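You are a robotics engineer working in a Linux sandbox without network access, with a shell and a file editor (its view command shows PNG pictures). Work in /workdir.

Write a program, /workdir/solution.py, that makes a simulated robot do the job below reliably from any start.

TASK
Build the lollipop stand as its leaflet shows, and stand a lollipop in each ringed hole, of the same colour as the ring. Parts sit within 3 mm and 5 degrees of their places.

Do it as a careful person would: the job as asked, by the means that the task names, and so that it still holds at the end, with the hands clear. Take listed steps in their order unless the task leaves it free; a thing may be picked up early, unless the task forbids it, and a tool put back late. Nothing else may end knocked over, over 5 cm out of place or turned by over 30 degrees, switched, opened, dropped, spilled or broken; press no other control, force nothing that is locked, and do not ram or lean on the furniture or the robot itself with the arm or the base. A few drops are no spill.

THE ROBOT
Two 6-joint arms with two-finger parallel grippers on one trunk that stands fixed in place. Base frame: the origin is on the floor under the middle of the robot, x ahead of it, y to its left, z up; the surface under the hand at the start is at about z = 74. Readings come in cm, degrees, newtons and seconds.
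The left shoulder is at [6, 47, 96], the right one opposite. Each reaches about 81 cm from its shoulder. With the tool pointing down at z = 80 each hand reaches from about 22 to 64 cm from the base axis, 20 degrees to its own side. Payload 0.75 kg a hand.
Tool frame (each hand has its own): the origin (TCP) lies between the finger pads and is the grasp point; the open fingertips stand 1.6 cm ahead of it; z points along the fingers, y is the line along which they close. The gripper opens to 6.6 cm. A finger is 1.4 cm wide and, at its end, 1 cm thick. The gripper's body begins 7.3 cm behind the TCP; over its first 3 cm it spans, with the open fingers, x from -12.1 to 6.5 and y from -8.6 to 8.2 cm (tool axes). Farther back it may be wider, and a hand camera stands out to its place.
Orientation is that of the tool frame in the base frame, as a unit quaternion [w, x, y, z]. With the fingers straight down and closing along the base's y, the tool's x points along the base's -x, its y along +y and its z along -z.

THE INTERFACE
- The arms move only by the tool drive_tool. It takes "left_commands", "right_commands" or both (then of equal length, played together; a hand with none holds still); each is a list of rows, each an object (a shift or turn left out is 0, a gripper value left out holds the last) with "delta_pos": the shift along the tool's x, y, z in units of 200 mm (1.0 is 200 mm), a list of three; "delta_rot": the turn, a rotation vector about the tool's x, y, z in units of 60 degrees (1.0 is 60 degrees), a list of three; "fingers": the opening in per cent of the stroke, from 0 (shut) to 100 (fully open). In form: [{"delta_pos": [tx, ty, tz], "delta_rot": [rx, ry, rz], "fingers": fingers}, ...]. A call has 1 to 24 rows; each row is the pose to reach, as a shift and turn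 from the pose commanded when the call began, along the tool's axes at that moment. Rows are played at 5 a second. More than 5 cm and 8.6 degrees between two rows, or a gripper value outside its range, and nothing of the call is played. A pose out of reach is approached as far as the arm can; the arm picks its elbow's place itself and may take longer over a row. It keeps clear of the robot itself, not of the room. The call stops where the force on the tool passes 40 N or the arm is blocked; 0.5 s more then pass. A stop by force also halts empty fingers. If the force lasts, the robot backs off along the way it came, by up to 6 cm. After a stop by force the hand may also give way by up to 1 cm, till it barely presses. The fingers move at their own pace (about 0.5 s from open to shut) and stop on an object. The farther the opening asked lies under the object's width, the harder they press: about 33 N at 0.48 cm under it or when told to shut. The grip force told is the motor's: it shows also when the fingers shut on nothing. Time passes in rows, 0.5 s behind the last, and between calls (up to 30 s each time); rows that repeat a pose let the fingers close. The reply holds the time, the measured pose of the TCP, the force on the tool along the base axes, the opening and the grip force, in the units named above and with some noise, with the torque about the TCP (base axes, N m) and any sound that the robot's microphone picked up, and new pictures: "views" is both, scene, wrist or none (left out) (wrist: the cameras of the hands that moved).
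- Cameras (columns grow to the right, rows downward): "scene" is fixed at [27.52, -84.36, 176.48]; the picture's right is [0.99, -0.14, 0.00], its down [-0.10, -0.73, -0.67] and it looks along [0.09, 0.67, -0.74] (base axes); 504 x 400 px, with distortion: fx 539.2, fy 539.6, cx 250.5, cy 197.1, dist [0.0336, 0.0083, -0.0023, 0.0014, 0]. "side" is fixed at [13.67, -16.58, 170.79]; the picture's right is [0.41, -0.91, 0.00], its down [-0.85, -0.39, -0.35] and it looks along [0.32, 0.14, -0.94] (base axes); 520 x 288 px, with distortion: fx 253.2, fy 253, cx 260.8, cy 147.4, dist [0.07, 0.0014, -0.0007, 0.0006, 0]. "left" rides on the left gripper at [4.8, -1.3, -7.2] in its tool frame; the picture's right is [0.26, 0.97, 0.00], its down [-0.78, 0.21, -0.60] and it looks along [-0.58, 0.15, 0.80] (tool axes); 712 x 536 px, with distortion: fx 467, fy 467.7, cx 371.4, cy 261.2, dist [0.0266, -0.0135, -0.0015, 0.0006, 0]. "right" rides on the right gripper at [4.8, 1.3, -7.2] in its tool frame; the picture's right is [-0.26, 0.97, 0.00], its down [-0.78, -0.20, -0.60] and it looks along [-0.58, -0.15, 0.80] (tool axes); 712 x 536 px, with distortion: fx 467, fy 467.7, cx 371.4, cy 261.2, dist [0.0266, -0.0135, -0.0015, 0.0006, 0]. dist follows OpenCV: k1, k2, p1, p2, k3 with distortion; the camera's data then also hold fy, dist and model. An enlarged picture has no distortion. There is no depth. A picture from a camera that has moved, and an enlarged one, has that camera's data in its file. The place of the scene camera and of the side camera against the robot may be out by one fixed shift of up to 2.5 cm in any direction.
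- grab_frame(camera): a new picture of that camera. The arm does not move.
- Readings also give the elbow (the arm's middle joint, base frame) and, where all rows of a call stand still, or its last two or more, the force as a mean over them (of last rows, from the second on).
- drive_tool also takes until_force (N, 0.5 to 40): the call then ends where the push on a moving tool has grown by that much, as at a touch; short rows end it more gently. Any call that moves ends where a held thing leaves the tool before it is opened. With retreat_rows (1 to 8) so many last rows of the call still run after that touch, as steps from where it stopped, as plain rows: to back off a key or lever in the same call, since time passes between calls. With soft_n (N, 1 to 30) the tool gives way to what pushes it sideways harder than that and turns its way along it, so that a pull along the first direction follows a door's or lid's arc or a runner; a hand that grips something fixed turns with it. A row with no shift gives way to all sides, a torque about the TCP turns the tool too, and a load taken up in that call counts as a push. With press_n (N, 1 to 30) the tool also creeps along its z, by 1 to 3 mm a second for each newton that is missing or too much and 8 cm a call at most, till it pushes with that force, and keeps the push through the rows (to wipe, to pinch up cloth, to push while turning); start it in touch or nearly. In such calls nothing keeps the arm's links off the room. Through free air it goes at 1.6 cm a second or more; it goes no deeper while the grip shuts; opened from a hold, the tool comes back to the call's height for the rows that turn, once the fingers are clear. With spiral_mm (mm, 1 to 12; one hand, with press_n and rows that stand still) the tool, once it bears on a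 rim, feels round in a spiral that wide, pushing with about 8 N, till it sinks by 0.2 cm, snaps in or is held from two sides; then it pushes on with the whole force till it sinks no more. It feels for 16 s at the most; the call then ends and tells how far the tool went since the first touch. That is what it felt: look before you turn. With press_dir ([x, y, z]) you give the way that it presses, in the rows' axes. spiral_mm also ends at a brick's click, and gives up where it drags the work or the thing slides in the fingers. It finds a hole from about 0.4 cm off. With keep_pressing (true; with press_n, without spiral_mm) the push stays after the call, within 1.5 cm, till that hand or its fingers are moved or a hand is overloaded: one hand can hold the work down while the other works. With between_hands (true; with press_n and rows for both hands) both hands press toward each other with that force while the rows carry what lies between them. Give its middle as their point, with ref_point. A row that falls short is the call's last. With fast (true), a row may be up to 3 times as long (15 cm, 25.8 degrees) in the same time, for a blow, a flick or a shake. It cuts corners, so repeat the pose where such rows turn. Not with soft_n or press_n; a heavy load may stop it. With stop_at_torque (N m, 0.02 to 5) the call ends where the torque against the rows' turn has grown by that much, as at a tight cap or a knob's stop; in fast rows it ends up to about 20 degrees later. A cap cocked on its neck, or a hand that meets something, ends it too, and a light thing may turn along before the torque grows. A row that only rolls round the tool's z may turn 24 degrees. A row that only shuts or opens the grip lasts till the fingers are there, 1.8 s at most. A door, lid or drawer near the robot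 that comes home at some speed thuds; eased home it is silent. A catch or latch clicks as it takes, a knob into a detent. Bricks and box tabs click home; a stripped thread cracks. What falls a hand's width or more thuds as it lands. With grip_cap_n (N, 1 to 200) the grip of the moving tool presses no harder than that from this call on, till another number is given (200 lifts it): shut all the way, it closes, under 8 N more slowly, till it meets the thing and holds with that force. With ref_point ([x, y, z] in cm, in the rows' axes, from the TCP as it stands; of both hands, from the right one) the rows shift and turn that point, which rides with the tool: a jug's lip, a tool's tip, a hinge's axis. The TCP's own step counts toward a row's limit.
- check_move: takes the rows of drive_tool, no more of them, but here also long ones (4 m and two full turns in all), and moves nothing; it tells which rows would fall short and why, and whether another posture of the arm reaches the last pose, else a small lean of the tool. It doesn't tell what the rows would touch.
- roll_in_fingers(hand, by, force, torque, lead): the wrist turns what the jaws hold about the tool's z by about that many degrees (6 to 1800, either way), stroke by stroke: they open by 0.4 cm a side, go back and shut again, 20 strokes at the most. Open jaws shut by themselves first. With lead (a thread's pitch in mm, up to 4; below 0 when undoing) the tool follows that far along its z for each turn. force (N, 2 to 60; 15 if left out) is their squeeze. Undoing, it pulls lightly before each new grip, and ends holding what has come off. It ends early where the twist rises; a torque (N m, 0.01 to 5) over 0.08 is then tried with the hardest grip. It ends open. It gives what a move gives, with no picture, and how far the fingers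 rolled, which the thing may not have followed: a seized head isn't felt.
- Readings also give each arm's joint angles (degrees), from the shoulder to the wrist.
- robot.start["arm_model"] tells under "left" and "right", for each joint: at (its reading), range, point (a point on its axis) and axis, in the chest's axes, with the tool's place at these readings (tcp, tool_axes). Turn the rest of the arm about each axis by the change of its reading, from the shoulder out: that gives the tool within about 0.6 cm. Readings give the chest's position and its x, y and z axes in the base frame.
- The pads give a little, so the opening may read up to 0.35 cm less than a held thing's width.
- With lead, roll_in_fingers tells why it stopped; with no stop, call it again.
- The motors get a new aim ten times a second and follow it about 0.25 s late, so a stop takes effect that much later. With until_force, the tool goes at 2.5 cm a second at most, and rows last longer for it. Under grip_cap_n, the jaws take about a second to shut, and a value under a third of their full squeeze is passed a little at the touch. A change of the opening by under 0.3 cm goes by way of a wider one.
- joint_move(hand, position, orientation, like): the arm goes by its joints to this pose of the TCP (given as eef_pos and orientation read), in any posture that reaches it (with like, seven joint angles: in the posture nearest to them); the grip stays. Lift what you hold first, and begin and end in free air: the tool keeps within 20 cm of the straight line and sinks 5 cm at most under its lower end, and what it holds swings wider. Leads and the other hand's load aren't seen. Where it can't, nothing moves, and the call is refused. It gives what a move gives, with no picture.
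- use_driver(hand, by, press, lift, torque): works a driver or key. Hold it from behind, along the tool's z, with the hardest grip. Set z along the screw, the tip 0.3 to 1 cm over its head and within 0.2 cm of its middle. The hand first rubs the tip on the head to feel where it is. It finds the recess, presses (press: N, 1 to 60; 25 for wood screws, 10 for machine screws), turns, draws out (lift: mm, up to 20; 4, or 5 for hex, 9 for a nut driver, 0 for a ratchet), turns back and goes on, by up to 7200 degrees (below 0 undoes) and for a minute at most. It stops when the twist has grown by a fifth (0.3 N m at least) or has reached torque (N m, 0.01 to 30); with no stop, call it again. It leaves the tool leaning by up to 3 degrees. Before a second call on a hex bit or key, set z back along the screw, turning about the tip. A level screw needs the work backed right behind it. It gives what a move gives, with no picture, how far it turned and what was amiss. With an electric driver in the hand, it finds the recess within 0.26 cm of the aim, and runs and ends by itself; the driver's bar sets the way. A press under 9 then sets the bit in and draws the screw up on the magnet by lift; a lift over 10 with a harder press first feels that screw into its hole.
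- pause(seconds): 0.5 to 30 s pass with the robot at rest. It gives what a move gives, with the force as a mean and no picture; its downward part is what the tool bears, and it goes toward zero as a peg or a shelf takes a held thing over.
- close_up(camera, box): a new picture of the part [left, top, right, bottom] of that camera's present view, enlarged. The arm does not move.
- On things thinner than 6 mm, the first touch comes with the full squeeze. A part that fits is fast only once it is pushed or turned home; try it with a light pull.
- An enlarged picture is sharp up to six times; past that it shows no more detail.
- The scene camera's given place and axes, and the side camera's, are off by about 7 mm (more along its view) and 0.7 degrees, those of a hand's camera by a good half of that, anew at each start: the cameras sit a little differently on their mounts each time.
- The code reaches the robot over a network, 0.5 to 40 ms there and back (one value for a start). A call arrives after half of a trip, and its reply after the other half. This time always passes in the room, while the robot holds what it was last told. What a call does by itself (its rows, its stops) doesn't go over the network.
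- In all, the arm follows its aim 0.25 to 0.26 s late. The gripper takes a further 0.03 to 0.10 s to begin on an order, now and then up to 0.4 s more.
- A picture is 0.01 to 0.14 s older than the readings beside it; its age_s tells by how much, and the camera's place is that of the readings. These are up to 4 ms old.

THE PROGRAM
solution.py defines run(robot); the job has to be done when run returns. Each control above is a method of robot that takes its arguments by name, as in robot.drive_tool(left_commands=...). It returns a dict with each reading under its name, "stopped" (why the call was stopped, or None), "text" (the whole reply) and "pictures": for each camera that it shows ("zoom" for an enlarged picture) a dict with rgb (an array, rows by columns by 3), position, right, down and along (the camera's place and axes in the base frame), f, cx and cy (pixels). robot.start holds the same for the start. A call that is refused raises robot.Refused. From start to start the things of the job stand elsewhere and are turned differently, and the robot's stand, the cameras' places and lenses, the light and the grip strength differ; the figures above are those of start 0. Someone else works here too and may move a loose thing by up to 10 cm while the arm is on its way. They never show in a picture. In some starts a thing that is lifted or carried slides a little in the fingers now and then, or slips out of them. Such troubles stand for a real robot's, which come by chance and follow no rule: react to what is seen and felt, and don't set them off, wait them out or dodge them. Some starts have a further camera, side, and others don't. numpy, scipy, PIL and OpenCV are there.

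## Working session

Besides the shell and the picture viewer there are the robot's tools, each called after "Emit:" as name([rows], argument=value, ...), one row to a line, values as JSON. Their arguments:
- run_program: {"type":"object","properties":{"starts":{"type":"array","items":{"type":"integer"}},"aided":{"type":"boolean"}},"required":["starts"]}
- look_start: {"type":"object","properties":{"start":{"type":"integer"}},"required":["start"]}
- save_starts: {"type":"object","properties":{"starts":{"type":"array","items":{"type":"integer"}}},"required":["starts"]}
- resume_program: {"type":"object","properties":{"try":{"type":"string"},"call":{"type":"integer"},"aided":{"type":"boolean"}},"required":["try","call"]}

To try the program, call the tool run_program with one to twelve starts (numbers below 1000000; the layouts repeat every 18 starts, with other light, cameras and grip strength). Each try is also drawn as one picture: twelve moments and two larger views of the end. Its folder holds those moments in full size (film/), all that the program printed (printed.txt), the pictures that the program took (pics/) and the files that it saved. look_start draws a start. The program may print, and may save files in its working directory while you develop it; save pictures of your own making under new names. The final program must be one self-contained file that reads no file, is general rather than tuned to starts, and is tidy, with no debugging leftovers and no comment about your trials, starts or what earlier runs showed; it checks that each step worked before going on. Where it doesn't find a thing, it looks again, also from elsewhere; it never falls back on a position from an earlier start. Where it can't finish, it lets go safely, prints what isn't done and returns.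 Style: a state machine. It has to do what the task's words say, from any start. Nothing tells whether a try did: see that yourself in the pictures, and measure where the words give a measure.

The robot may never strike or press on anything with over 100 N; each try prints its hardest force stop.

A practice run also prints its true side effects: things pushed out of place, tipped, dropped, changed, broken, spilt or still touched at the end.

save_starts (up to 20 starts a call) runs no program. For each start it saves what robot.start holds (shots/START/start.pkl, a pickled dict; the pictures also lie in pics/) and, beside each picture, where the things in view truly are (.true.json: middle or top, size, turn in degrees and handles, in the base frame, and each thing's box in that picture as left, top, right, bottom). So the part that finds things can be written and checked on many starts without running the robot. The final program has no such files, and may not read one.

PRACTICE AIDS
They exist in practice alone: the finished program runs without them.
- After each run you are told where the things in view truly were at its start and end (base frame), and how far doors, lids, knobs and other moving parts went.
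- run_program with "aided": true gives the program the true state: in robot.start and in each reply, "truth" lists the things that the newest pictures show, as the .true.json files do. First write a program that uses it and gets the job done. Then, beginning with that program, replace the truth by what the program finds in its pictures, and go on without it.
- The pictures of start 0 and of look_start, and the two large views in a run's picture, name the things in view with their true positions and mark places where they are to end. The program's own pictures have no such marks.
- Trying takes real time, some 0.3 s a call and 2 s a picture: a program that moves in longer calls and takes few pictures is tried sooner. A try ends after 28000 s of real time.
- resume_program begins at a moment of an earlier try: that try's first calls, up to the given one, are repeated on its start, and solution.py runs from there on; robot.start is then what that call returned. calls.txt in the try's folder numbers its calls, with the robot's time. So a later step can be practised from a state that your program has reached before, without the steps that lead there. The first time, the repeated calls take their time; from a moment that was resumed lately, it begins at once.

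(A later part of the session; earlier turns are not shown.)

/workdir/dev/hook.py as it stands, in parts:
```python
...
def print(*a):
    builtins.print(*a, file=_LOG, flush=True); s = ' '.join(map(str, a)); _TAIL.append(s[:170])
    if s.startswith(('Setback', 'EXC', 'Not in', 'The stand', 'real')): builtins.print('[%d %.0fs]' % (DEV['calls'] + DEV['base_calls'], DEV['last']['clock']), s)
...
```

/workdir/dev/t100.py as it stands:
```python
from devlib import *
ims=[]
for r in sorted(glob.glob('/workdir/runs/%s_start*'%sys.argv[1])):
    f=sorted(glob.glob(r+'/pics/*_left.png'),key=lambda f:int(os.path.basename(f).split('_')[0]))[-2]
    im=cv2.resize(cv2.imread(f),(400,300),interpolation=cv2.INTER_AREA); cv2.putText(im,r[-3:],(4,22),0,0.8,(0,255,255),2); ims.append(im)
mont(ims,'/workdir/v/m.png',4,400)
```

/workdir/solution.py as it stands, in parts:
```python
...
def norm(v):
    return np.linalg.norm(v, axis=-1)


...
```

View /workdir/v/m.png

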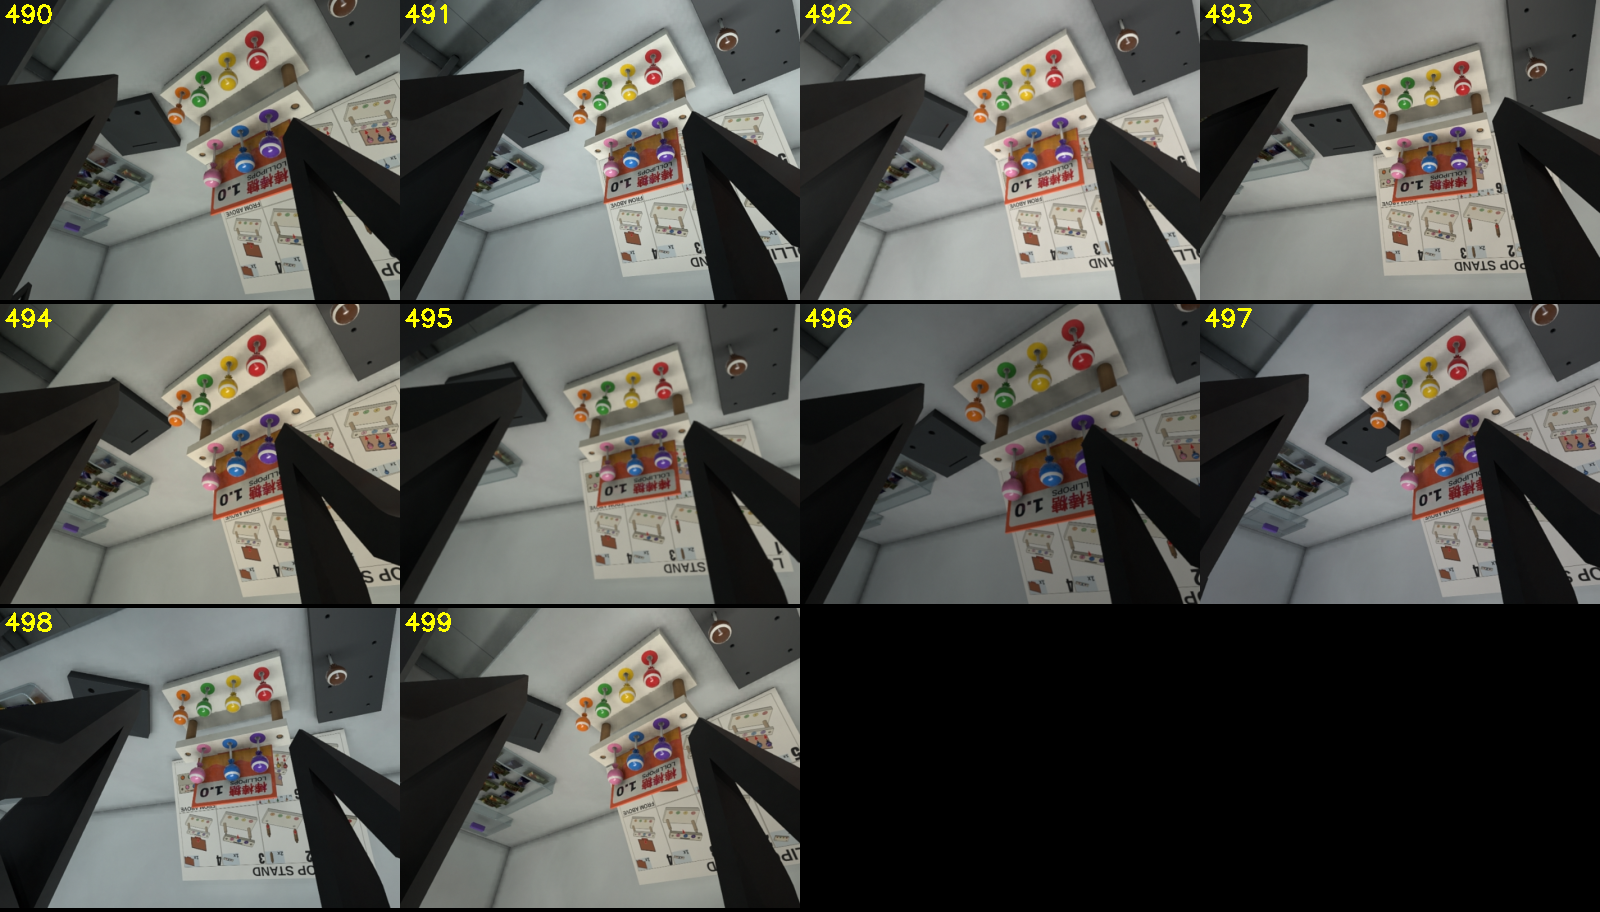

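Emit:
run_program(starts=[500,501,502,503,504,505,506,507,510,513])

```text
start 500: the program ran to its end; ended at 837 s after 341 calls; force stops 0; side effects: none; picture: runs/080_start500/film.png
truly, at the start (base frame, cm): stand post middle [40.3, -27.0, 79.5], turned -109.0 degrees; stand post middle [37.9, -33.6, 79.5], turned -109.0 degrees; stand shelf middle [30.3, -9.5, 74.9], turned -90.0 degrees; lollipop sign middle [47.8, -33.3, 80.7], turned -109.0 degrees; purple lollipop middle [46.8, 20.4, 74.9], turned 113.0 degrees; blue lollipop middle [37.1, -3.1, 74.9], turned -24.0 degrees; pink lollipop middle [58.6, 0.1, 74.9], turned -175.0 degrees; red lollipop middle [71.6, 18.6, 74.9], turned -158.0 degrees; yellow lollipop middle [42.9, 24.1, 74.9], turned -92.0 degrees; green lollipop middle [30.7, 9.8, 74.9], turned 178.0 degrees; orange lollipop middle [58.4, -4.6, 74.9], turned 71.0 degrees; brown lollipop middle [43.4, 9.7, 78.8], turned -129.0 degrees; lollipop holder middle [46.8, 13.0, 75.0], turned -90.0 degrees; stand base middle [46.8, -8.5, 75.3], turned -90.0 degrees; folded orange t-shirt middle [47.0, 39.5, 77.1], turned -89.0 degrees; folded orange t-shirt middle [47.3, 39.9, 75.0], turned -91.0 degrees
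truly, at the end (base frame, cm): stand post middle [50.3, 0.1, 80.1], turned -59.0 degrees; stand post middle [50.3, -17.1, 80.1], turned 37.0 degrees; stand shelf middle [50.3, -8.5, 84.5], turned -90.0 degrees; lollipop sign middle [51.7, -8.4, 90.1], turned -90.0 degrees; purple lollipop middle [49.3, -3.2, 88.4], turned 97.0 degrees; blue lollipop middle [49.8, -8.6, 88.4], turned 72.0 degrees; pink lollipop middle [49.7, -13.2, 88.4], turned 53.0 degrees; red lollipop middle [43.2, -0.9, 79.2], turned 62.0 degrees; yellow lollipop middle [43.2, -6.1, 79.2], turned 61.0 degrees; green lollipop middle [43.3, -11.0, 79.2], turned 58.0 degrees; orange lollipop middle [42.9, -16.0, 79.2], turned 123.0 degrees; purple toffee middle [37.0, -53.0, 75.2], turned 172.0 degrees; green toffee middle [38.5, -47.5, 75.2], turned -89.0 degrees; green toffee middle [37.1, -58.1, 75.2], turned 77.0 degrees; green toffee middle [44.5, -53.7, 75.2], turned -96.0 degrees; purple toffee middle [46.4, -49.0, 75.2], turned -11.0 degrees
The stand is built and filled.

start 501: the program ran to its end; ended at 792 s after 324 calls; force stops 0; side effects: none; picture: runs/080_start501/film.png
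truly, at the start (base frame, cm): stand post middle [43.8, -29.1, 79.5], turned -82.0 degrees; stand post middle [44.8, -36.1, 79.5], turned -82.0 degrees; stand shelf middle [34.1, -18.8, 74.9], turned 77.0 degrees; lollipop sign middle [53.5, -31.3, 80.7], turned -82.0 degrees; purple lollipop middle [52.9, 22.9, 74.9], turned 115.0 degrees; blue lollipop middle [33.2, 0.9, 74.9], turned -27.0 degrees; pink lollipop middle [34.8, 22.6, 74.9], turned -105.0 degrees; red lollipop middle [41.3, 23.3, 74.9], turned 76.0 degrees; yellow lollipop middle [58.3, -12.0, 74.9], turned 144.0 degrees; green lollipop middle [65.3, 17.8, 74.9], turned 142.0 degrees; orange lollipop middle [30.7, 20.6, 74.9], turned -93.0 degrees; brown lollipop middle [43.4, 9.7, 78.8], turned -129.0 degrees; stand base middle [46.8, -8.5, 75.3], turned -90.0 degrees; lollipop holder middle [46.8, 13.0, 75.0], turned -90.0 degrees; folded orange t-shirt middle [47.0, 39.5, 77.1], turned -89.0 degrees; folded orange t-shirt middle [47.3, 39.9, 75.0], turned -91.0 degrees
truly, at the end (base frame, cm): stand post middle [50.3, -17.1, 80.1], turned -46.0 degrees; stand post middle [50.3, 0.1, 80.1], turned -137.0 degrees; stand shelf middle [50.3, -8.5, 84.5], turned -90.0 degrees; lollipop sign middle [51.6, -8.5, 90.1], turned -90.0 degrees; purple lollipop middle [49.6, -3.4, 88.4], turned 79.0 degrees; blue lollipop middle [49.3, -8.8, 88.4], turned 90.0 degrees; pink lollipop middle [49.8, -13.3, 88.4], turned 86.0 degrees; red lollipop middle [43.1, -0.9, 79.2], turned 71.0 degrees; yellow lollipop middle [43.2, -5.9, 79.2], turned 87.0 degrees; green lollipop middle [43.3, -11.0, 79.2], turned 52.0 degrees; orange lollipop middle [43.3, -16.0, 79.2], turned 50.0 degrees; purple toffee middle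 [37.0, -53.0, 75.2], turned 172.0 degrees; green toffee middle [38.5, -47.5, 75.2], turned -89.0 degrees; green toffee middle [37.1, -58.1, 75.2], turned 77.0 degrees; green toffee middle [44.5, -53.7, 75.2], turned -96.0 degrees; purple toffee middle [46.4, -49.0, 75.2], turned -11.0 degrees
The stand is built and filled.

start 502: the program ran to its end; ended at 819 s after 324 calls; force stops 0; side effects: none; picture: runs/080_start502/film.png
truly, at the start (base frame, cm): stand post middle [42.8, -26.9, 79.5], turned -98.0 degrees; stand post middle [41.9, -33.9, 79.5], turned -98.0 degrees; stand shelf middle [32.8, -11.0, 74.9], turned -96.0 degrees; lollipop sign middle [51.5, -31.7, 80.7], turned -98.0 degrees; purple lollipop middle [59.2, -6.9, 75.0], turned -90.0 degrees; blue lollipop middle [31.3, 21.2, 74.9], turned -45.0 degrees; pink lollipop middle [45.3, 24.4, 74.9], turned -160.0 degrees; red lollipop middle [31.4, 7.2, 74.9], turned -33.0 degrees; yellow lollipop middle [52.6, 24.2, 74.9], turned -146.0 degrees; green lollipop middle [58.7, -16.2, 74.9], turned 162.0 degrees; orange lollipop middle [66.0, 22.7, 74.9], turned -142.0 degrees; brown lollipop middle [43.4, 9.7, 78.8], turned -129.0 degrees; lollipop holder middle [46.8, 13.0, 75.0], turned -90.0 degrees; folded orange t-shirt middle [47.0, 39.5, 77.1], turned -89.0 degrees; stand base middle [46.8, -8.5, 75.3], turned -90.0 degrees; folded orange t-shirt middle [47.3, 39.9, 75.0], turned -91.0 degrees
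truly, at the end (base frame, cm): stand post middle [50.3, 0.1, 80.1], turned -17.0 degrees; stand post middle [50.3, -17.1, 80.1], turned 52.0 degrees; stand shelf middle [50.3, -8.5, 84.5], turned -90.0 degrees; lollipop sign middle [51.6, -8.4, 90.1], turned -90.0 degrees; purple lollipop middle [49.8, -3.4, 88.4], turned 90.0 degrees; blue lollipop middle [49.2, -8.3, 88.4], turned 72.0 degrees; pink lollipop middle [49.8, -13.4, 88.4], turned 68.0 degrees; red lollipop middle [42.9, -1.2, 79.2], turned 93.0 degrees; yellow lollipop middle [43.2, -6.0, 79.2], turned 80.0 degrees; green lollipop middle [43.3, -10.9, 79.2], turned 91.0 degrees; orange lollipop middle [43.3, -16.1, 79.2], turned 48.0 degrees; purple toffee middle [37.0, -53.0, 75.2], turned 172.0 degrees; green toffee middle [38.5, -47.5, 75.2], turned -89.0 degrees; green toffee middle [37.1, -58.1, 75.2], turned 77.0 degrees; green toffee middle [44.5, -53.7, 75.2], turned -96.0 degrees; folded orange t-shirt middle [47.0, 39.5, 77.1], turned -89.0 degrees
The stand is built and filled.

start 503: the program ran to its end; ended at 1053 s after 423 calls; force stops 0; side effects: none; picture: runs/080_start503/film.png
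truly, at the start (base frame, cm): stand post middle [45.3, -26.0, 79.5], turned -91.0 degrees; stand post middle [45.2, -33.0, 79.5], turned -91.0 degrees; stand shelf middle [32.3, -9.8, 74.9], turned -97.0 degrees; lollipop sign middle [54.5, -29.6, 80.7], turned -91.0 degrees; purple lollipop middle [68.1, 22.9, 74.9], turned 35.0 degrees; blue lollipop middle [43.1, 23.4, 74.9], turned -116.0 degrees; pink lollipop middle [57.0, -7.3, 74.9], turned 158.0 degrees; red lollipop middle [43.4, 24.9, 75.2], turned -160.0 degrees; yellow lollipop middle [34.1, 24.5, 74.9], turned -107.0 degrees; green lollipop middle [57.2, -13.0, 74.9], turned -39.0 degrees; orange lollipop middle [54.3, 8.4, 74.9], turned 165.0 degrees; brown lollipop middle [38.0, 8.8, 78.8], turned -129.0 degrees; lollipop holder middle [41.4, 12.0, 75.0], turned -90.0 degrees; purple toffee middle [36.5, -67.7, 75.2], turned 168.0 degrees; green toffee middle [37.3, -74.0, 75.2], turned 99.0 degrees; folded orange t-shirt middle [47.0, 39.5, 77.1], turned -89.0 degrees
truly, at the end (base frame, cm): stand post middle [50.3, 0.1, 80.1], turned -137.0 degrees; stand post middle [50.3, -17.1, 80.1], turned 31.0 degrees; stand shelf middle [50.2, -8.5, 84.5], turned -90.0 degrees; lollipop sign middle [51.6, -8.6, 90.1], turned -90.0 degrees; purple lollipop middle [49.4, -3.5, 88.4], turned 57.0 degrees; blue lollipop middle [49.4, -8.8, 88.4], turned 76.0 degrees; pink lollipop middle [49.7, -13.3, 88.4], turned 88.0 degrees; red lollipop middle [43.4, -1.0, 79.2], turned 122.0 degrees; yellow lollipop middle [43.2, -6.0, 79.2], turned 58.0 degrees; green lollipop middle [43.3, -11.0, 79.2], turned 92.0 degrees; orange lollipop middle [43.3, -16.0, 79.2], turned 54.0 degrees; purple toffee middle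 [37.0, -53.0, 75.2], turned 172.0 degrees; green toffee middle [38.5, -47.5, 75.2], turned -89.0 degrees; green toffee middle [37.1, -58.1, 75.2], turned 77.0 degrees; green toffee middle [44.5, -53.7, 75.2], turned -96.0 degrees; purple toffee middle [46.4, -49.0, 75.2], turned -11.0 degrees
Setback: the fingers missed the orange lollipop.
The stand is built and filled.

start 504: the program ran to its end; ended at 849 s after 342 calls; force stops 0; side effects: none; picture: runs/080_start504/film.png
truly, at the start (base frame, cm): stand post middle [49.1, -21.3, 79.5], turned -83.0 degrees; stand post middle [49.9, -28.3, 79.5], turned -83.0 degrees; stand shelf middle [37.3, -27.2, 74.9], turned -76.0 degrees; lollipop sign middle [58.7, -23.7, 80.7], turned -83.0 degrees; purple lollipop middle [50.0, 28.0, 74.9], turned -96.0 degrees; blue lollipop middle [36.4, 24.6, 74.9], turned -91.0 degrees; pink lollipop middle [66.7, 29.2, 74.9], turned -139.0 degrees; red lollipop middle [37.8, 27.6, 74.9], turned 121.0 degrees; yellow lollipop middle [66.0, 21.8, 74.9], turned -108.0 degrees; green lollipop middle [54.9, 34.6, 74.9], turned -76.0 degrees; orange lollipop middle [31.9, 11.4, 74.9], turned 176.0 degrees; brown lollipop middle [43.4, 14.7, 78.8], turned -129.0 degrees; lollipop holder middle [46.8, 18.0, 75.0], turned -90.0 degrees; stand base middle [46.8, -3.5, 75.3], turned -90.0 degrees; folded orange t-shirt middle [47.0, 44.5, 77.1], turned -89.0 degrees; folded orange t-shirt middle [47.3, 45.0, 75.0], turned -91.0 degrees
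truly, at the end (base frame, cm): stand post middle [50.3, 5.1, 80.1], turned -13.0 degrees; stand post middle [50.3, -12.1, 80.1], turned -83.0 degrees; stand shelf middle [50.2, -3.5, 84.5], turned -90.0 degrees; lollipop sign middle [51.6, -3.5, 90.1], turned -90.0 degrees; purple lollipop middle [49.2, 1.7, 88.4], turned 87.0 degrees; blue lollipop middle [49.7, -3.7, 88.4], turned 80.0 degrees; pink lollipop middle [49.7, -8.7, 88.4], turned 71.0 degrees; red lollipop middle [43.0, 3.9, 79.2], turned 81.0 degrees; yellow lollipop middle [43.2, -0.9, 79.2], turned 88.0 degrees; green lollipop middle [43.2, -5.9, 79.2], turned -71.0 degrees; orange lollipop middle [43.0, -11.2, 79.2], turned 114.0 degrees; green toffee middle [37.1, -53.1, 75.2], turned 77.0 degrees; purple toffee middle [37.0, -48.0, 75.2], turned 172.0 degrees; green toffee middle [38.5, -58.1, 75.2], turned -106.0 degrees; folded orange t-shirt middle [47.0, 44.7, 77.1], turned -89.0 degrees; green toffee middle [44.5, -48.7, 75.2], turned -96.0 degrees
Setback: the green lollipop is not where it was.
The stand is built and filled.

start 505: the program ran to its end; ended at 914 s after 363 calls; force stops 0; side effects: none; picture: runs/080_start505/film.png
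truly, at the start (base frame, cm): stand post middle [36.7, -20.5, 79.5], turned -76.0 degrees; stand post middle [38.4, -27.3, 79.5], turned -76.0 degrees; stand shelf middle [35.2, -0.7, 74.9], turned -89.0 degrees; lollipop sign middle [46.5, -21.7, 80.7], turned -76.0 degrees; purple lollipop middle [57.9, -11.2, 74.9], turned -27.0 degrees; blue lollipop middle [38.0, 32.1, 74.9], turned -123.0 degrees; pink lollipop middle [49.8, 33.7, 74.9], turned -108.0 degrees; red lollipop middle [64.0, 30.8, 74.9], turned -22.0 degrees; yellow lollipop middle [55.3, 13.6, 74.9], turned 75.0 degrees; green lollipop middle [32.4, 14.5, 74.9], turned -135.0 degrees; orange lollipop middle [32.8, 22.9, 76.0], turned -88.0 degrees; brown lollipop middle [43.4, 19.7, 78.8], turned -129.0 degrees; lollipop holder middle [46.8, 23.0, 75.0], turned -90.0 degrees; stand base middle [46.8, 1.5, 75.3], turned -90.0 degrees; parts holder middle [41.9, -22.8, 75.0], turned -76.0 degrees; green toffee middle [38.5, -37.5, 75.2], turned -89.0 degrees
truly, at the end (base frame, cm): stand post middle [50.3, 10.1, 80.1], turned 15.0 degrees; stand post middle [50.3, -7.1, 80.1], turned -141.0 degrees; stand shelf middle [50.3, 1.5, 84.5], turned -90.0 degrees; lollipop sign middle [51.9, 1.6, 90.1], turned -90.0 degrees; purple lollipop middle [49.4, 6.5, 88.4], turned 97.0 degrees; blue lollipop middle [49.1, 1.4, 88.4], turned 94.0 degrees; pink lollipop middle [49.5, -3.1, 88.4], turned 80.0 degrees; red lollipop middle [43.2, 8.8, 79.2], turned -48.0 degrees; yellow lollipop middle [43.2, 4.0, 79.2], turned 84.0 degrees; green lollipop middle [43.3, -1.1, 79.2], turned 72.0 degrees; orange lollipop middle [43.0, -5.9, 79.2], turned -118.0 degrees; green toffee middle [37.1, -48.1, 75.2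], turned 77.0 degrees; green toffee middle [38.5, -53.1, 75.2], turned -106.0 degrees; folded orange t-shirt middle [47.0, 49.5, 77.1], turned -89.0 degrees; purple toffee middle [37.0, -43.0, 75.2], turned 172.0 degrees; purple toffee middle [36.5, -57.7, 75.2], turned 168.0 degrees
The stand is built and filled.

start 506: the program ran to its end; ended at 832 s after 333 calls; force stops 0; side effects: none; picture: runs/080_start506/film.png
truly, at the start (base frame, cm): stand post middle [48.7, -29.5, 79.5], turned -94.0 degrees; stand post middle [48.1, -36.5, 79.5], turned -94.0 degrees; stand shelf middle [34.3, -15.3, 74.9], turned 89.0 degrees; lollipop sign middle [57.6, -33.7, 80.7], turned -94.0 degrees; purple lollipop middle [28.7, 18.9, 74.7], turned 70.0 degrees; blue lollipop middle [46.6, 23.1, 74.9], turned -115.0 degrees; pink lollipop middle [60.7, 13.5, 74.9], turned 175.0 degrees; red lollipop middle [65.6, 23.6, 74.9], turned 12.0 degrees; yellow lollipop middle [33.5, 24.6, 74.9], turned 87.0 degrees; green lollipop middle [59.5, -2.8, 74.9], turned -148.0 degrees; orange lollipop middle [30.8, 5.9, 74.9], turned 178.0 degrees; brown lollipop middle [43.4, 9.7, 78.8], turned -129.0 degrees; lollipop holder middle [46.8, 13.0, 75.0], turned -90.0 degrees; stand base middle [46.8, -8.5, 75.3], turned -90.0 degrees; folded orange t-shirt middle [47.0, 39.5, 77.1], turned -89.0 degrees; folded orange t-shirt middle [47.3, 40.0, 75.0], turned -91.0 degrees
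truly, at the end (base frame, cm): stand post middle [50.3, 0.1, 80.1], turned -104.0 degrees; stand post middle [50.3, -17.1, 80.1], turned 166.0 degrees; stand shelf middle [50.3, -8.5, 84.5], turned -90.0 degrees; lollipop sign middle [51.7, -8.4, 90.1], turned -90.0 degrees; purple lollipop middle [49.4, -3.1, 88.4], turned 81.0 degrees; blue lollipop middle [49.6, -8.1, 88.4], turned 95.0 degrees; pink lollipop middle [49.6, -13.1, 88.4], turned 76.0 degrees; red lollipop middle [43.3, -1.1, 79.2], turned 86.0 degrees; yellow lollipop middle [43.1, -6.0, 79.2], turned 59.0 degrees; green lollipop middle [43.3, -11.2, 79.2], turned 58.0 degrees; orange lollipop middle [43.0, -16.1, 79.2], turned 51.0 degrees; purple toffee middle [37.0, -53.0, 75.2], turned 172.0 degrees; green toffee middle [38.5, -47.5, 75.2], turned -89.0 degrees; green toffee middle [37.1, -58.1, 75.2], turned 77.0 degrees; folded orange t-shirt middle [47.0, 39.5, 77.1], turned -89.0 degrees; green toffee middle [44.5, -53.7, 75.2], turned -96.0 degrees
The stand is built and filled.

start 507: the program ran to its end; ended at 1471 s after 530 calls; force stops 0; side effects: none; picture: runs/080_start507/film.png
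truly, at the start (base frame, cm): stand post middle [44.5, -22.7, 79.5], turned -105.0 degrees; stand post middle [42.7, -29.5, 79.5], turned -105.0 degrees; stand shelf middle [29.3, -3.5, 74.9], turned -90.0 degrees; lollipop sign middle [52.5, -28.5, 80.7], turned -105.0 degrees; purple lollipop middle [51.9, 8.7, 74.9], turned -78.0 degrees; blue lollipop middle [28.5, 11.7, 74.9], turned 60.0 degrees; pink lollipop middle [47.4, 25.9, 74.9], turned 111.0 degrees; red lollipop middle [38.4, 21.3, 78.8], turned -176.0 degrees; yellow lollipop middle [37.9, 26.6, 74.9], turned -95.0 degrees; green lollipop middle [54.3, 0.6, 74.9], turned -53.0 degrees; orange lollipop middle [30.3, -22.4, 74.9], turned 117.0 degrees; brown lollipop middle [38.4, 14.7, 78.8], turned -129.0 degrees; lollipop holder middle [41.8, 18.0, 75.0], turned -90.0 degrees; stand base middle [41.8, -3.5, 75.3], turned -90.0 degrees; parts holder middle [47.9, -27.3, 75.0], turned -105.0 degrees; folded orange t-shirt middle [42.0, 44.5, 77.1], turned -89.0 degrees
truly, at the end (base frame, cm): stand post middle [45.3, -12.1, 80.1], turned 15.0 degrees; stand post middle [45.3, 5.1, 80.1], turned 0.0 degrees; stand shelf middle [45.3, -3.5, 84.5], turned -90.0 degrees; lollipop sign middle [46.6, -3.5, 90.1], turned -90.0 degrees; purple lollipop middle [44.8, 1.4, 88.4], turned -163.0 degrees; blue lollipop middle [44.8, -3.7, 88.4], turned -131.0 degrees; pink lollipop middle [44.2, -8.3, 88.4], turned 78.0 degrees; red lollipop middle [38.1, 4.3, 79.2], turned -106.0 degrees; yellow lollipop middle [38.2, -1.1, 79.2], turned 31.0 degrees; green lollipop middle [38.3, -6.2, 79.2], turned 71.0 degrees; orange lollipop middle [38.3, -10.9, 79.2], turned 72.0 degrees; folded orange t-shirt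 middle [42.0, 44.5, 77.1], turned -89.0 degrees; green toffee middle [39.5, -48.7, 75.2], turned -96.0 degrees; purple toffee middle [39.9, -53.9, 75.2], turned 134.0 degrees; purple toffee middle [32.0, -48.0, 75.2], turned 172.0 degrees; green toffee middle [32.1, -53.1, 75.2], turned 77.0 degrees
Setback: the left arm stopped (stopped in row 22 (left hand): the held thing left the tool; the commanded pose is now the measured one).
The stand is built and filled.

start 510: the program ran to its end; ended at 813 s after 327 calls; force stops 0; side effects: none; picture: runs/080_start510/film.png
truly, at the start (base frame, cm): stand post middle [37.5, -21.8, 79.5], turned -68.0 degrees; stand post middle [40.1, -28.3, 79.5], turned -68.0 degrees; stand shelf middle [36.1, 2.7, 74.9], turned -94.0 degrees; lollipop sign middle [47.4, -21.6, 80.7], turned -68.0 degrees; purple lollipop middle [55.0, 32.7, 74.9], turned 165.0 degrees; blue lollipop middle [36.2, 34.6, 74.9], turned -96.0 degrees; pink lollipop middle [60.1, 14.7, 75.3], turned -57.0 degrees; red lollipop middle [57.9, 0.8, 74.9], turned 97.0 degrees; yellow lollipop middle [46.3, 33.2, 74.9], turned 58.0 degrees; green lollipop middle [65.7, 31.7, 74.9], turned -125.0 degrees; orange lollipop middle [30.6, 28.1, 74.9], turned -32.0 degrees; brown lollipop middle [43.4, 19.7, 78.8], turned -129.0 degrees; stand base middle [46.8, 1.5, 75.3], turned -90.0 degrees; lollipop holder middle [46.8, 23.0, 75.0], turned -90.0 degrees; folded orange t-shirt middle [47.0, 49.5, 77.1], turned -89.0 degrees; folded orange t-shirt middle [47.3, 49.9, 75.0], turned -91.0 degrees
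truly, at the end (base frame, cm): stand post middle [50.3, 10.1, 80.1], turned 42.0 degrees; stand post middle [50.3, -7.1, 80.1], turned -158.0 degrees; stand shelf middle [50.3, 1.5, 84.5], turned -90.0 degrees; lollipop sign middle [51.6, 1.6, 90.1], turned -90.0 degrees; purple lollipop middle [49.2, 6.5, 88.4], turned 124.0 degrees; blue lollipop middle [49.8, 1.8, 88.4], turned 93.0 degrees; pink lollipop middle [49.5, -3.8, 88.4], turned 61.0 degrees; red lollipop middle [43.1, 8.9, 79.2], turned 31.0 degrees; yellow lollipop middle [42.9, 4.1, 79.2], turned 59.0 degrees; green lollipop middle [43.2, -1.1, 79.2], turned 56.0 degrees; orange lollipop middle [42.8, -6.0, 79.2], turned 59.0 degrees; green toffee middle [37.1, -48.1, 75.2], turned 77.0 degrees; folded orange t-shirt middle [47.0, 49.5, 77.1], turned -89.0 degrees; green toffee middle [38.5, -53.1, 75.2], turned -106.0 degrees; purple toffee middle [36.5, -57.7, 75.2], turned 168.0 degrees; purple toffee middle [37.0, -43.0, 75.2], turned 172.0 degrees
The stand is built and filled.

start 513: the program ran to its end; ended at 934 s after 375 calls; force stops 0; side effects: none; picture: runs/080_start513/film.png
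truly, at the start (base frame, cm): stand post middle [30.0, -20.0, 79.5], turned -99.0 degrees; stand post middle [28.9, -26.9, 79.5], turned -99.0 degrees; stand shelf middle [30.4, -3.3, 74.9], turned -93.0 degrees; lollipop sign middle [38.6, -24.9, 80.7], turned -99.0 degrees; purple lollipop middle [55.2, 16.6, 74.9], turned 169.0 degrees; blue lollipop middle [30.9, 15.8, 74.9], turned 88.0 degrees; pink lollipop middle [53.6, 6.5, 74.9], turned -20.0 degrees; red lollipop middle [53.2, -3.2, 74.9], turned -130.0 degrees; yellow lollipop middle [59.4, 33.1, 74.9], turned 67.0 degrees; green lollipop middle [51.2, 10.2, 74.9], turned 154.0 degrees; orange lollipop middle [39.5, 36.4, 74.9], turned -91.0 degrees; stand base middle [41.8, 1.5, 75.3], turned -90.0 degrees; brown lollipop middle [38.4, 19.7, 78.8], turned -129.0 degrees; parts holder middle [33.9, -24.1, 75.0], turned -99.0 degrees; lollipop holder middle [41.8, 23.0, 75.0], turned -90.0 degrees; folded orange t-shirt middle [42.0, 49.5, 77.1], turned -89.0 degrees
truly, at the end (base frame, cm): stand post middle [45.3, 10.1, 80.1], turned 40.0 degrees; stand post middle [45.3, -7.1, 80.1], turned 22.0 degrees; stand shelf middle [45.3, 1.5, 84.5], turned -90.0 degrees; lollipop sign middle [46.6, 1.5, 90.1], turned -90.0 degrees; purple lollipop middle [44.4, 6.7, 88.4], turned 91.0 degrees; blue lollipop middle [44.1, 1.6, 88.4], turned 93.0 degrees; pink lollipop middle [44.5, -3.2, 88.4], turned 91.0 degrees; red lollipop middle [38.3, 8.9, 79.2], turned 59.0 degrees; yellow lollipop middle [38.3, 4.1, 79.2], turned 50.0 degrees; green lollipop middle [38.3, -1.1, 79.2], turned 47.0 degrees; orange lollipop middle [38.0, -6.2, 79.2], turned -99.0 degrees; folded orange t-shirt middle [41.9,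 49.6, 77.1], turned -89.0 degrees; folded orange t-shirt middle [42.2, 50.2, 75.0], turned -91.0 degrees; green toffee middle [33.5, -53.1, 75.2], turned -106.0 degrees; purple toffee middle [39.9, -48.9, 75.2], turned 134.0 degrees; green toffee middle [41.8, -53.8, 75.2], turned 93.0 degrees
The stand is built and filled.
```

```bash
cd /workdir/dev; rm -f ../v/m.png; python3 t100.py 080; cat > t101.py <<'EOF'
import numpy as np
D={490:[(41.8,-3.5),(45.3,5.1),(45.3,-12.1),(45.3,-3.5),(46.6,-3.5),(44.1,1.5),(44.5,-3.1),(44.7,-8.8),(38.0,4.2),(38.0,-0.8),(37.9,-5.9),(38.0,-11.2)],
491:[(46.8,1.5),(50.3,10.1),(50.3,-7.1),(50.3,1.5),(51.6,1.5),(49.8,6.6),(49.1,1.5),(49.5,-3.2),(42.9,9.0),(43.3,4.1),(42.9,-1.0),(43.3,-6.2)],
492:[(46.8,1.5),(50.3,10.1),(50.3,-7.1),(50.3,1.5),(51.9,1.5),(49.9,6.6),(49.3,1.3),(49.5,-3.1),(43.2,8.9),(43.2,3.9),(43.0,-0.8),(43.3,-6.1)],
493:[(46.8,1.5),(50.3,10.1),(50.3,-7.1),(50.3,1.5),(51.6,1.5),(49.6,6.4),(49.3,1.6),(49.5,-3.9),(42.9,9.0),(43.3,3.8),(42.9,-0.9),(43.2,-5.9)],
494:[(46.8,-8.5),(50.3,0.1),(50.3,-17.1),(50.3,-8.5),(51.9,-8.4),(49.1,-3.7),(49.1,-8.6),(49.6,-13.8),(42.9,-1.0),(43.2,-6.1),(43.3,-11.1),(42.9,-16.1)],
495:[(41.8,1.5),(45.3,10.1),(45.3,-7.1),(45.3,1.5),(46.7,1.5),(44.2,6.7),(44.4,1.8),(44.5,-3.1),(38.2,9.1),(38.2,3.9),(38.0,-1.2),(38.1,-5.9)],
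496:[(51.8,-3.5),(55.3,5.1),(55.3,-12.1),(55.3,-3.5),(56.6,-3.6),(54.3,1.6),(54.4,-3.2),(54.8,-8.7),(48.2,4.2),(48.3,-0.9),(48.2,-5.9),(48.1,-10.9)],
497:[(46.8,-8.5),(50.3,0.1),(50.3,-17.1),(50.2,-8.5),(51.9,-8.4),(49.2,-3.2),(49.4,-8.1),(49.4,-13.8),(43.2,-1.1),(43.3,-5.9),(42.9,-10.8),(43.2,-16.1)],
498:[(46.8,1.5),(50.3,10.1),(50.3,-7.1),(50.3,1.5),(51.6,1.5),(49.1,6.6),(49.8,1.7),(49.3,-3.8),(42.9,9.1),(43.3,3.9),(43.0,-1.1),(43.3,-6.0)],
499:[(46.8,-8.5),(50.3,0.1),(50.3,-17.1),(50.3,-8.5),(51.7,-8.4),(49.3,-3.4),(49.2,-8.3),(49.9,-13.5),(43.2,-0.9),(43.2,-5.8),(43.2,-11.0),(43.3,-16.1)],
500:[(46.8,-8.5),(50.3,0.1),(50.3,-17.1),(50.3,-8.5),(51.7,-8.4),(49.3,-3.2),(49.8,-8.6),(49.7,-13.2),(43.2,-0.9),(43.2,-6.1),(43.3,-11.0),(42.9,-16.0)],
501:[(46.8,-8.5),(50.3,0.1),(50.3,-17.1),(50.3,-8.5),(51.6,-8.5),(49.6,-3.4),(49.3,-8.8),(49.8,-13.3),(43.1,-0.9),(43.2,-5.9),(43.3,-11.0),(43.3,-16.0)],
502:[(46.8,-8.5),(50.3,0.1),(50.3,-17.1),(50.3,-8.5),(51.6,-8.4),(49.8,-3.4),(49.2,-8.3),(49.8,-13.4),(42.9,-1.2),(43.2,-6.0),(43.3,-10.9),(43.3,-16.1)],
503:[(46.8,-8.5),(50.3,0.1),(50.3,-17.1),(50.2,-8.5),(51.6,-8.6),(49.4,-3.5),(49.4,-8.8),(49.7,-13.3),(43.4,-1.0),(43.2,-6.0),(43.3,-11.0),(43.3,-16.0)],
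504:[(46.8,-3.5),(50.3,5.1),(50.3,-12.1),(50.2,-3.5),(51.6,-3.5),(49.2,1.7),(49.7,-3.7),(49.7,-8.7),(43.0,3.9),(43.2,-0.9),(43.2,-5.9),(43.0,-11.2)],
505:[(46.8,1.5),(50.3,10.1),(50.3,-7.1),(50.3,1.5),(51.9,1.6),(49.4,6.5),(49.1,1.4),(49.5,-3.1),(43.2,8.8),(43.2,4.0),(43.3,-1.1),(43.0,-5.9)],
506:[(46.8,-8.5),(50.3,0.1),(50.3,-17.1),(50.3,-8.5),(51.7,-8.4),(49.4,-3.1),(49.6,-8.1),(49.6,-13.1),(43.3,-1.1),(43.1,-6.0),(43.3,-11.2),(43.0,-16.1)],
507:[(41.8,-3.5),(45.3,5.1),(45.3,-12.1),(45.3,-3.5),(46.6,-3.5),(44.8,1.4),(44.8,-3.7),(44.2,-8.3),(38.1,4.3),(38.2,-1.1),(38.3,-6.2),(38.3,-10.9)],
510:[(46.8,1.5),(50.3,10.1),(50.3,-7.1),(50.3,1.5),(51.6,1.6),(49.2,6.5),(49.8,1.8),(49.5,-3.8),(43.1,8.9),(42.9,4.1),(43.2,-1.1),(42.8,-6.0)],
513:[(41.8,1.5),(45.3,10.1),(45.3,-7.1),(45.3,1.5),(46.6,1.5),(44.4,6.7),(44.1,1.6),(44.5,-3.2),(38.3,8.9),(38.3,4.1),(38.3,-1.1),(38.0,-6.2)]}
N=np.array([(3.5,8.6),(3.5,-8.6),(3.5,0),(5,0),(2.7,5),(2.7,0),(2.7,-5),(-3.7,7.5),(-3.7,2.5),(-3.7,-2.5),(-3.7,-7.5)])
E=np.array([10*np.linalg.norm(np.array(r)[1:]-r[0]-N,axis=1) for r in D.values()])
print('max mm: post post shelf sign | shelf lollipops | base lollipops'); print(E.max(0).round(1)); print(np.median(E,0).round(1))
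EOF
python3 t101.py; cd ..; cmp solution.py runs/080_start500/solution.py && cmp solution.py runs/079_start490/solution.py && echo same; wc -l solution.py; grep -n "open(\|pickle\|truth\|import " solution.py; grep -n "#" solution.py | grep -v "^[0-9]*:# ---\|# -- " | cut -c1-170
```

```text
max mm: post post shelf sign | shelf lollipops | base lollipops
[0.  0.  1.  2.2 4.5 4.2 4.1 3.  2.8 2.8 3. ]
[0.  0.  0.  2.  3.2 3.6 3.6 2.  1.4 2.2 2.1]
same
2531 solution.py
9:import contextlib
10:import copy
11:import itertools
12:import math
13:from dataclasses import dataclass, field
15:import cv2
16:import numpy as np
17:from scipy.optimize import least_squares
18:from scipy.spatial.distance import cdist
19:from scipy.spatial.transform import Rotation
261:# hue, hue tolerance, and least and most saturation of each colour
532:PAD = 0.65  # how far the middle of the finger pads lies ahead of the tool's origin
568:    points: list  # where the pads may take it
572:    skew: float = 3.5  # how far the closing line may be from square
573:    depth: float = PAD  # how far ahead of the tool's origin the point lies
574:    banks: tuple = (0,)  # how the closing line may slope
576:    across: tuple = (1, 0, 0)  # the closing line on a part with flat faces
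577:    dip: float = 0.0  # how far the fingers then go on, to bear on what lies before them
587:# the fingers that nudge a part: shut beside it, shut and bearing on it, or open about a lollipop's head
599:    pushes = ((1, 0), (2, 1.5), (5, 2))  # downward and wiggling forces with which it is coaxed home
600:    ends = ()  # where it may be pushed
776:    pivot = shift(z=depth / 2 - tab)  # about which it rocks in a slot
927:FREE_PACE, CARRYING_PACE = (4.2, 7.5), (2.0, 6.0)  # the tool's shift and turn in a row
929:# joint travel that surely gets a joint through its friction, and how far a moving joint trails its command
932:# how far each joint gives way, in degrees for a newton metre, and the weights it bears at elbow, wrist and tool
935:# how far the joints' zeros, the arm's mounting and the camera's mounting may be out
1521:DETOUR, NUDGE = 5.0, 4.0  # the costs of laying a part down on the way, and of pushing it aside
1522:MOST_FREEINGS = 5  # tries to get at a hemmed-in lollipop, before the stand is built
1523:MEETING = (42, 0, TABLE + 34)  # where one hand may pass a part to the other
1946:SLIDING = (0, 0, 1), (0.3, 0.3, 0)  # how far the stand may have turned and slid on the table
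```

View /workdir/v/m.png

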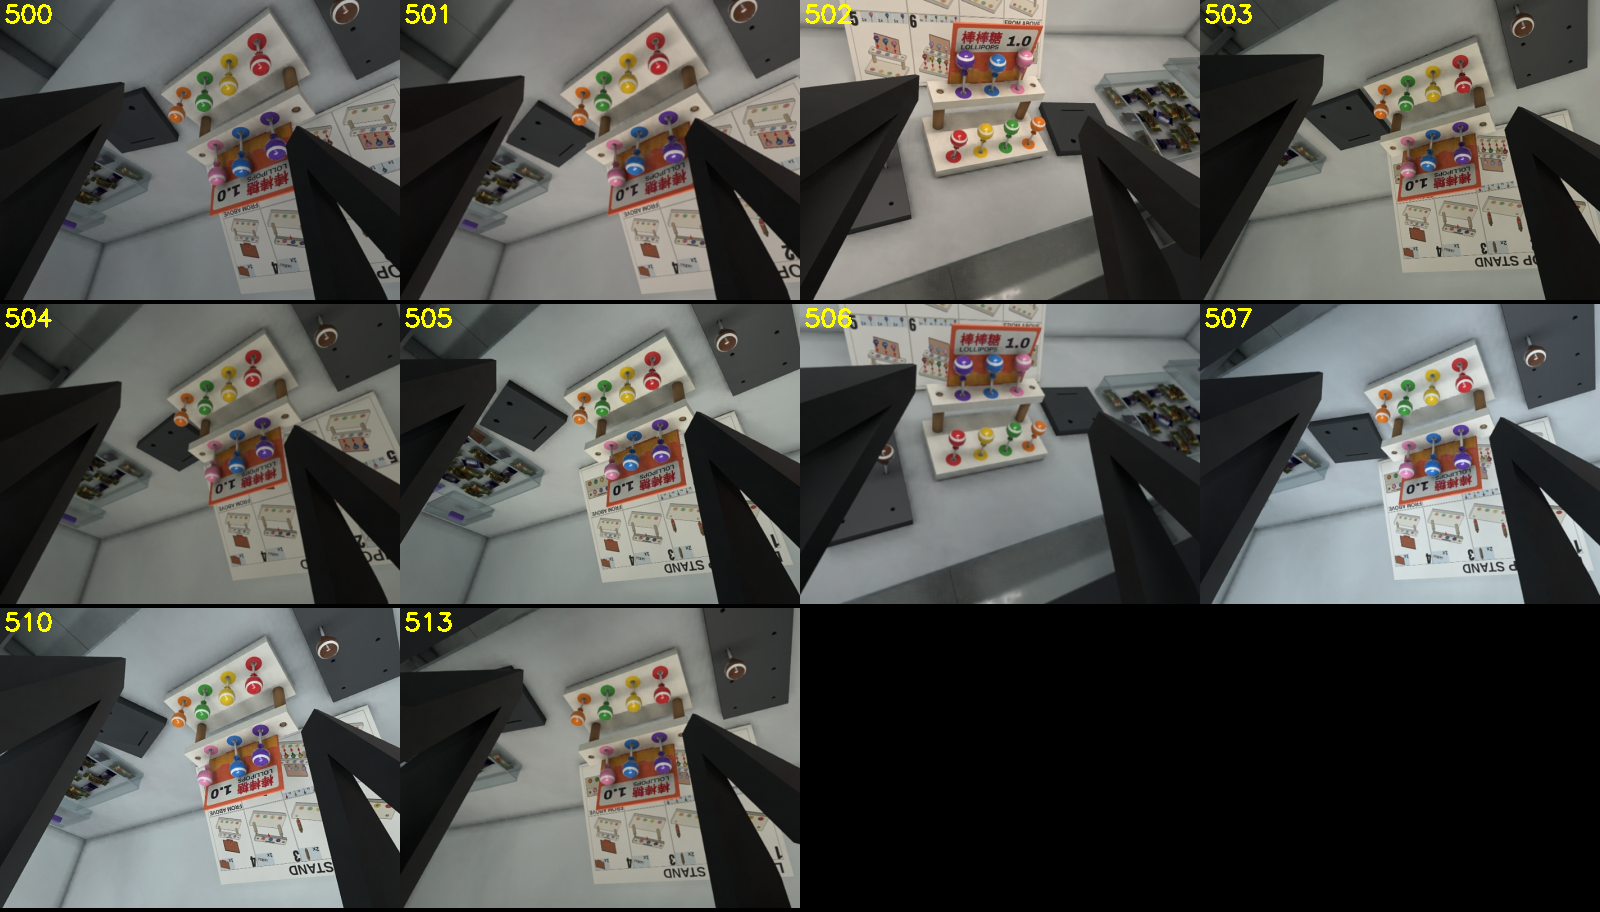

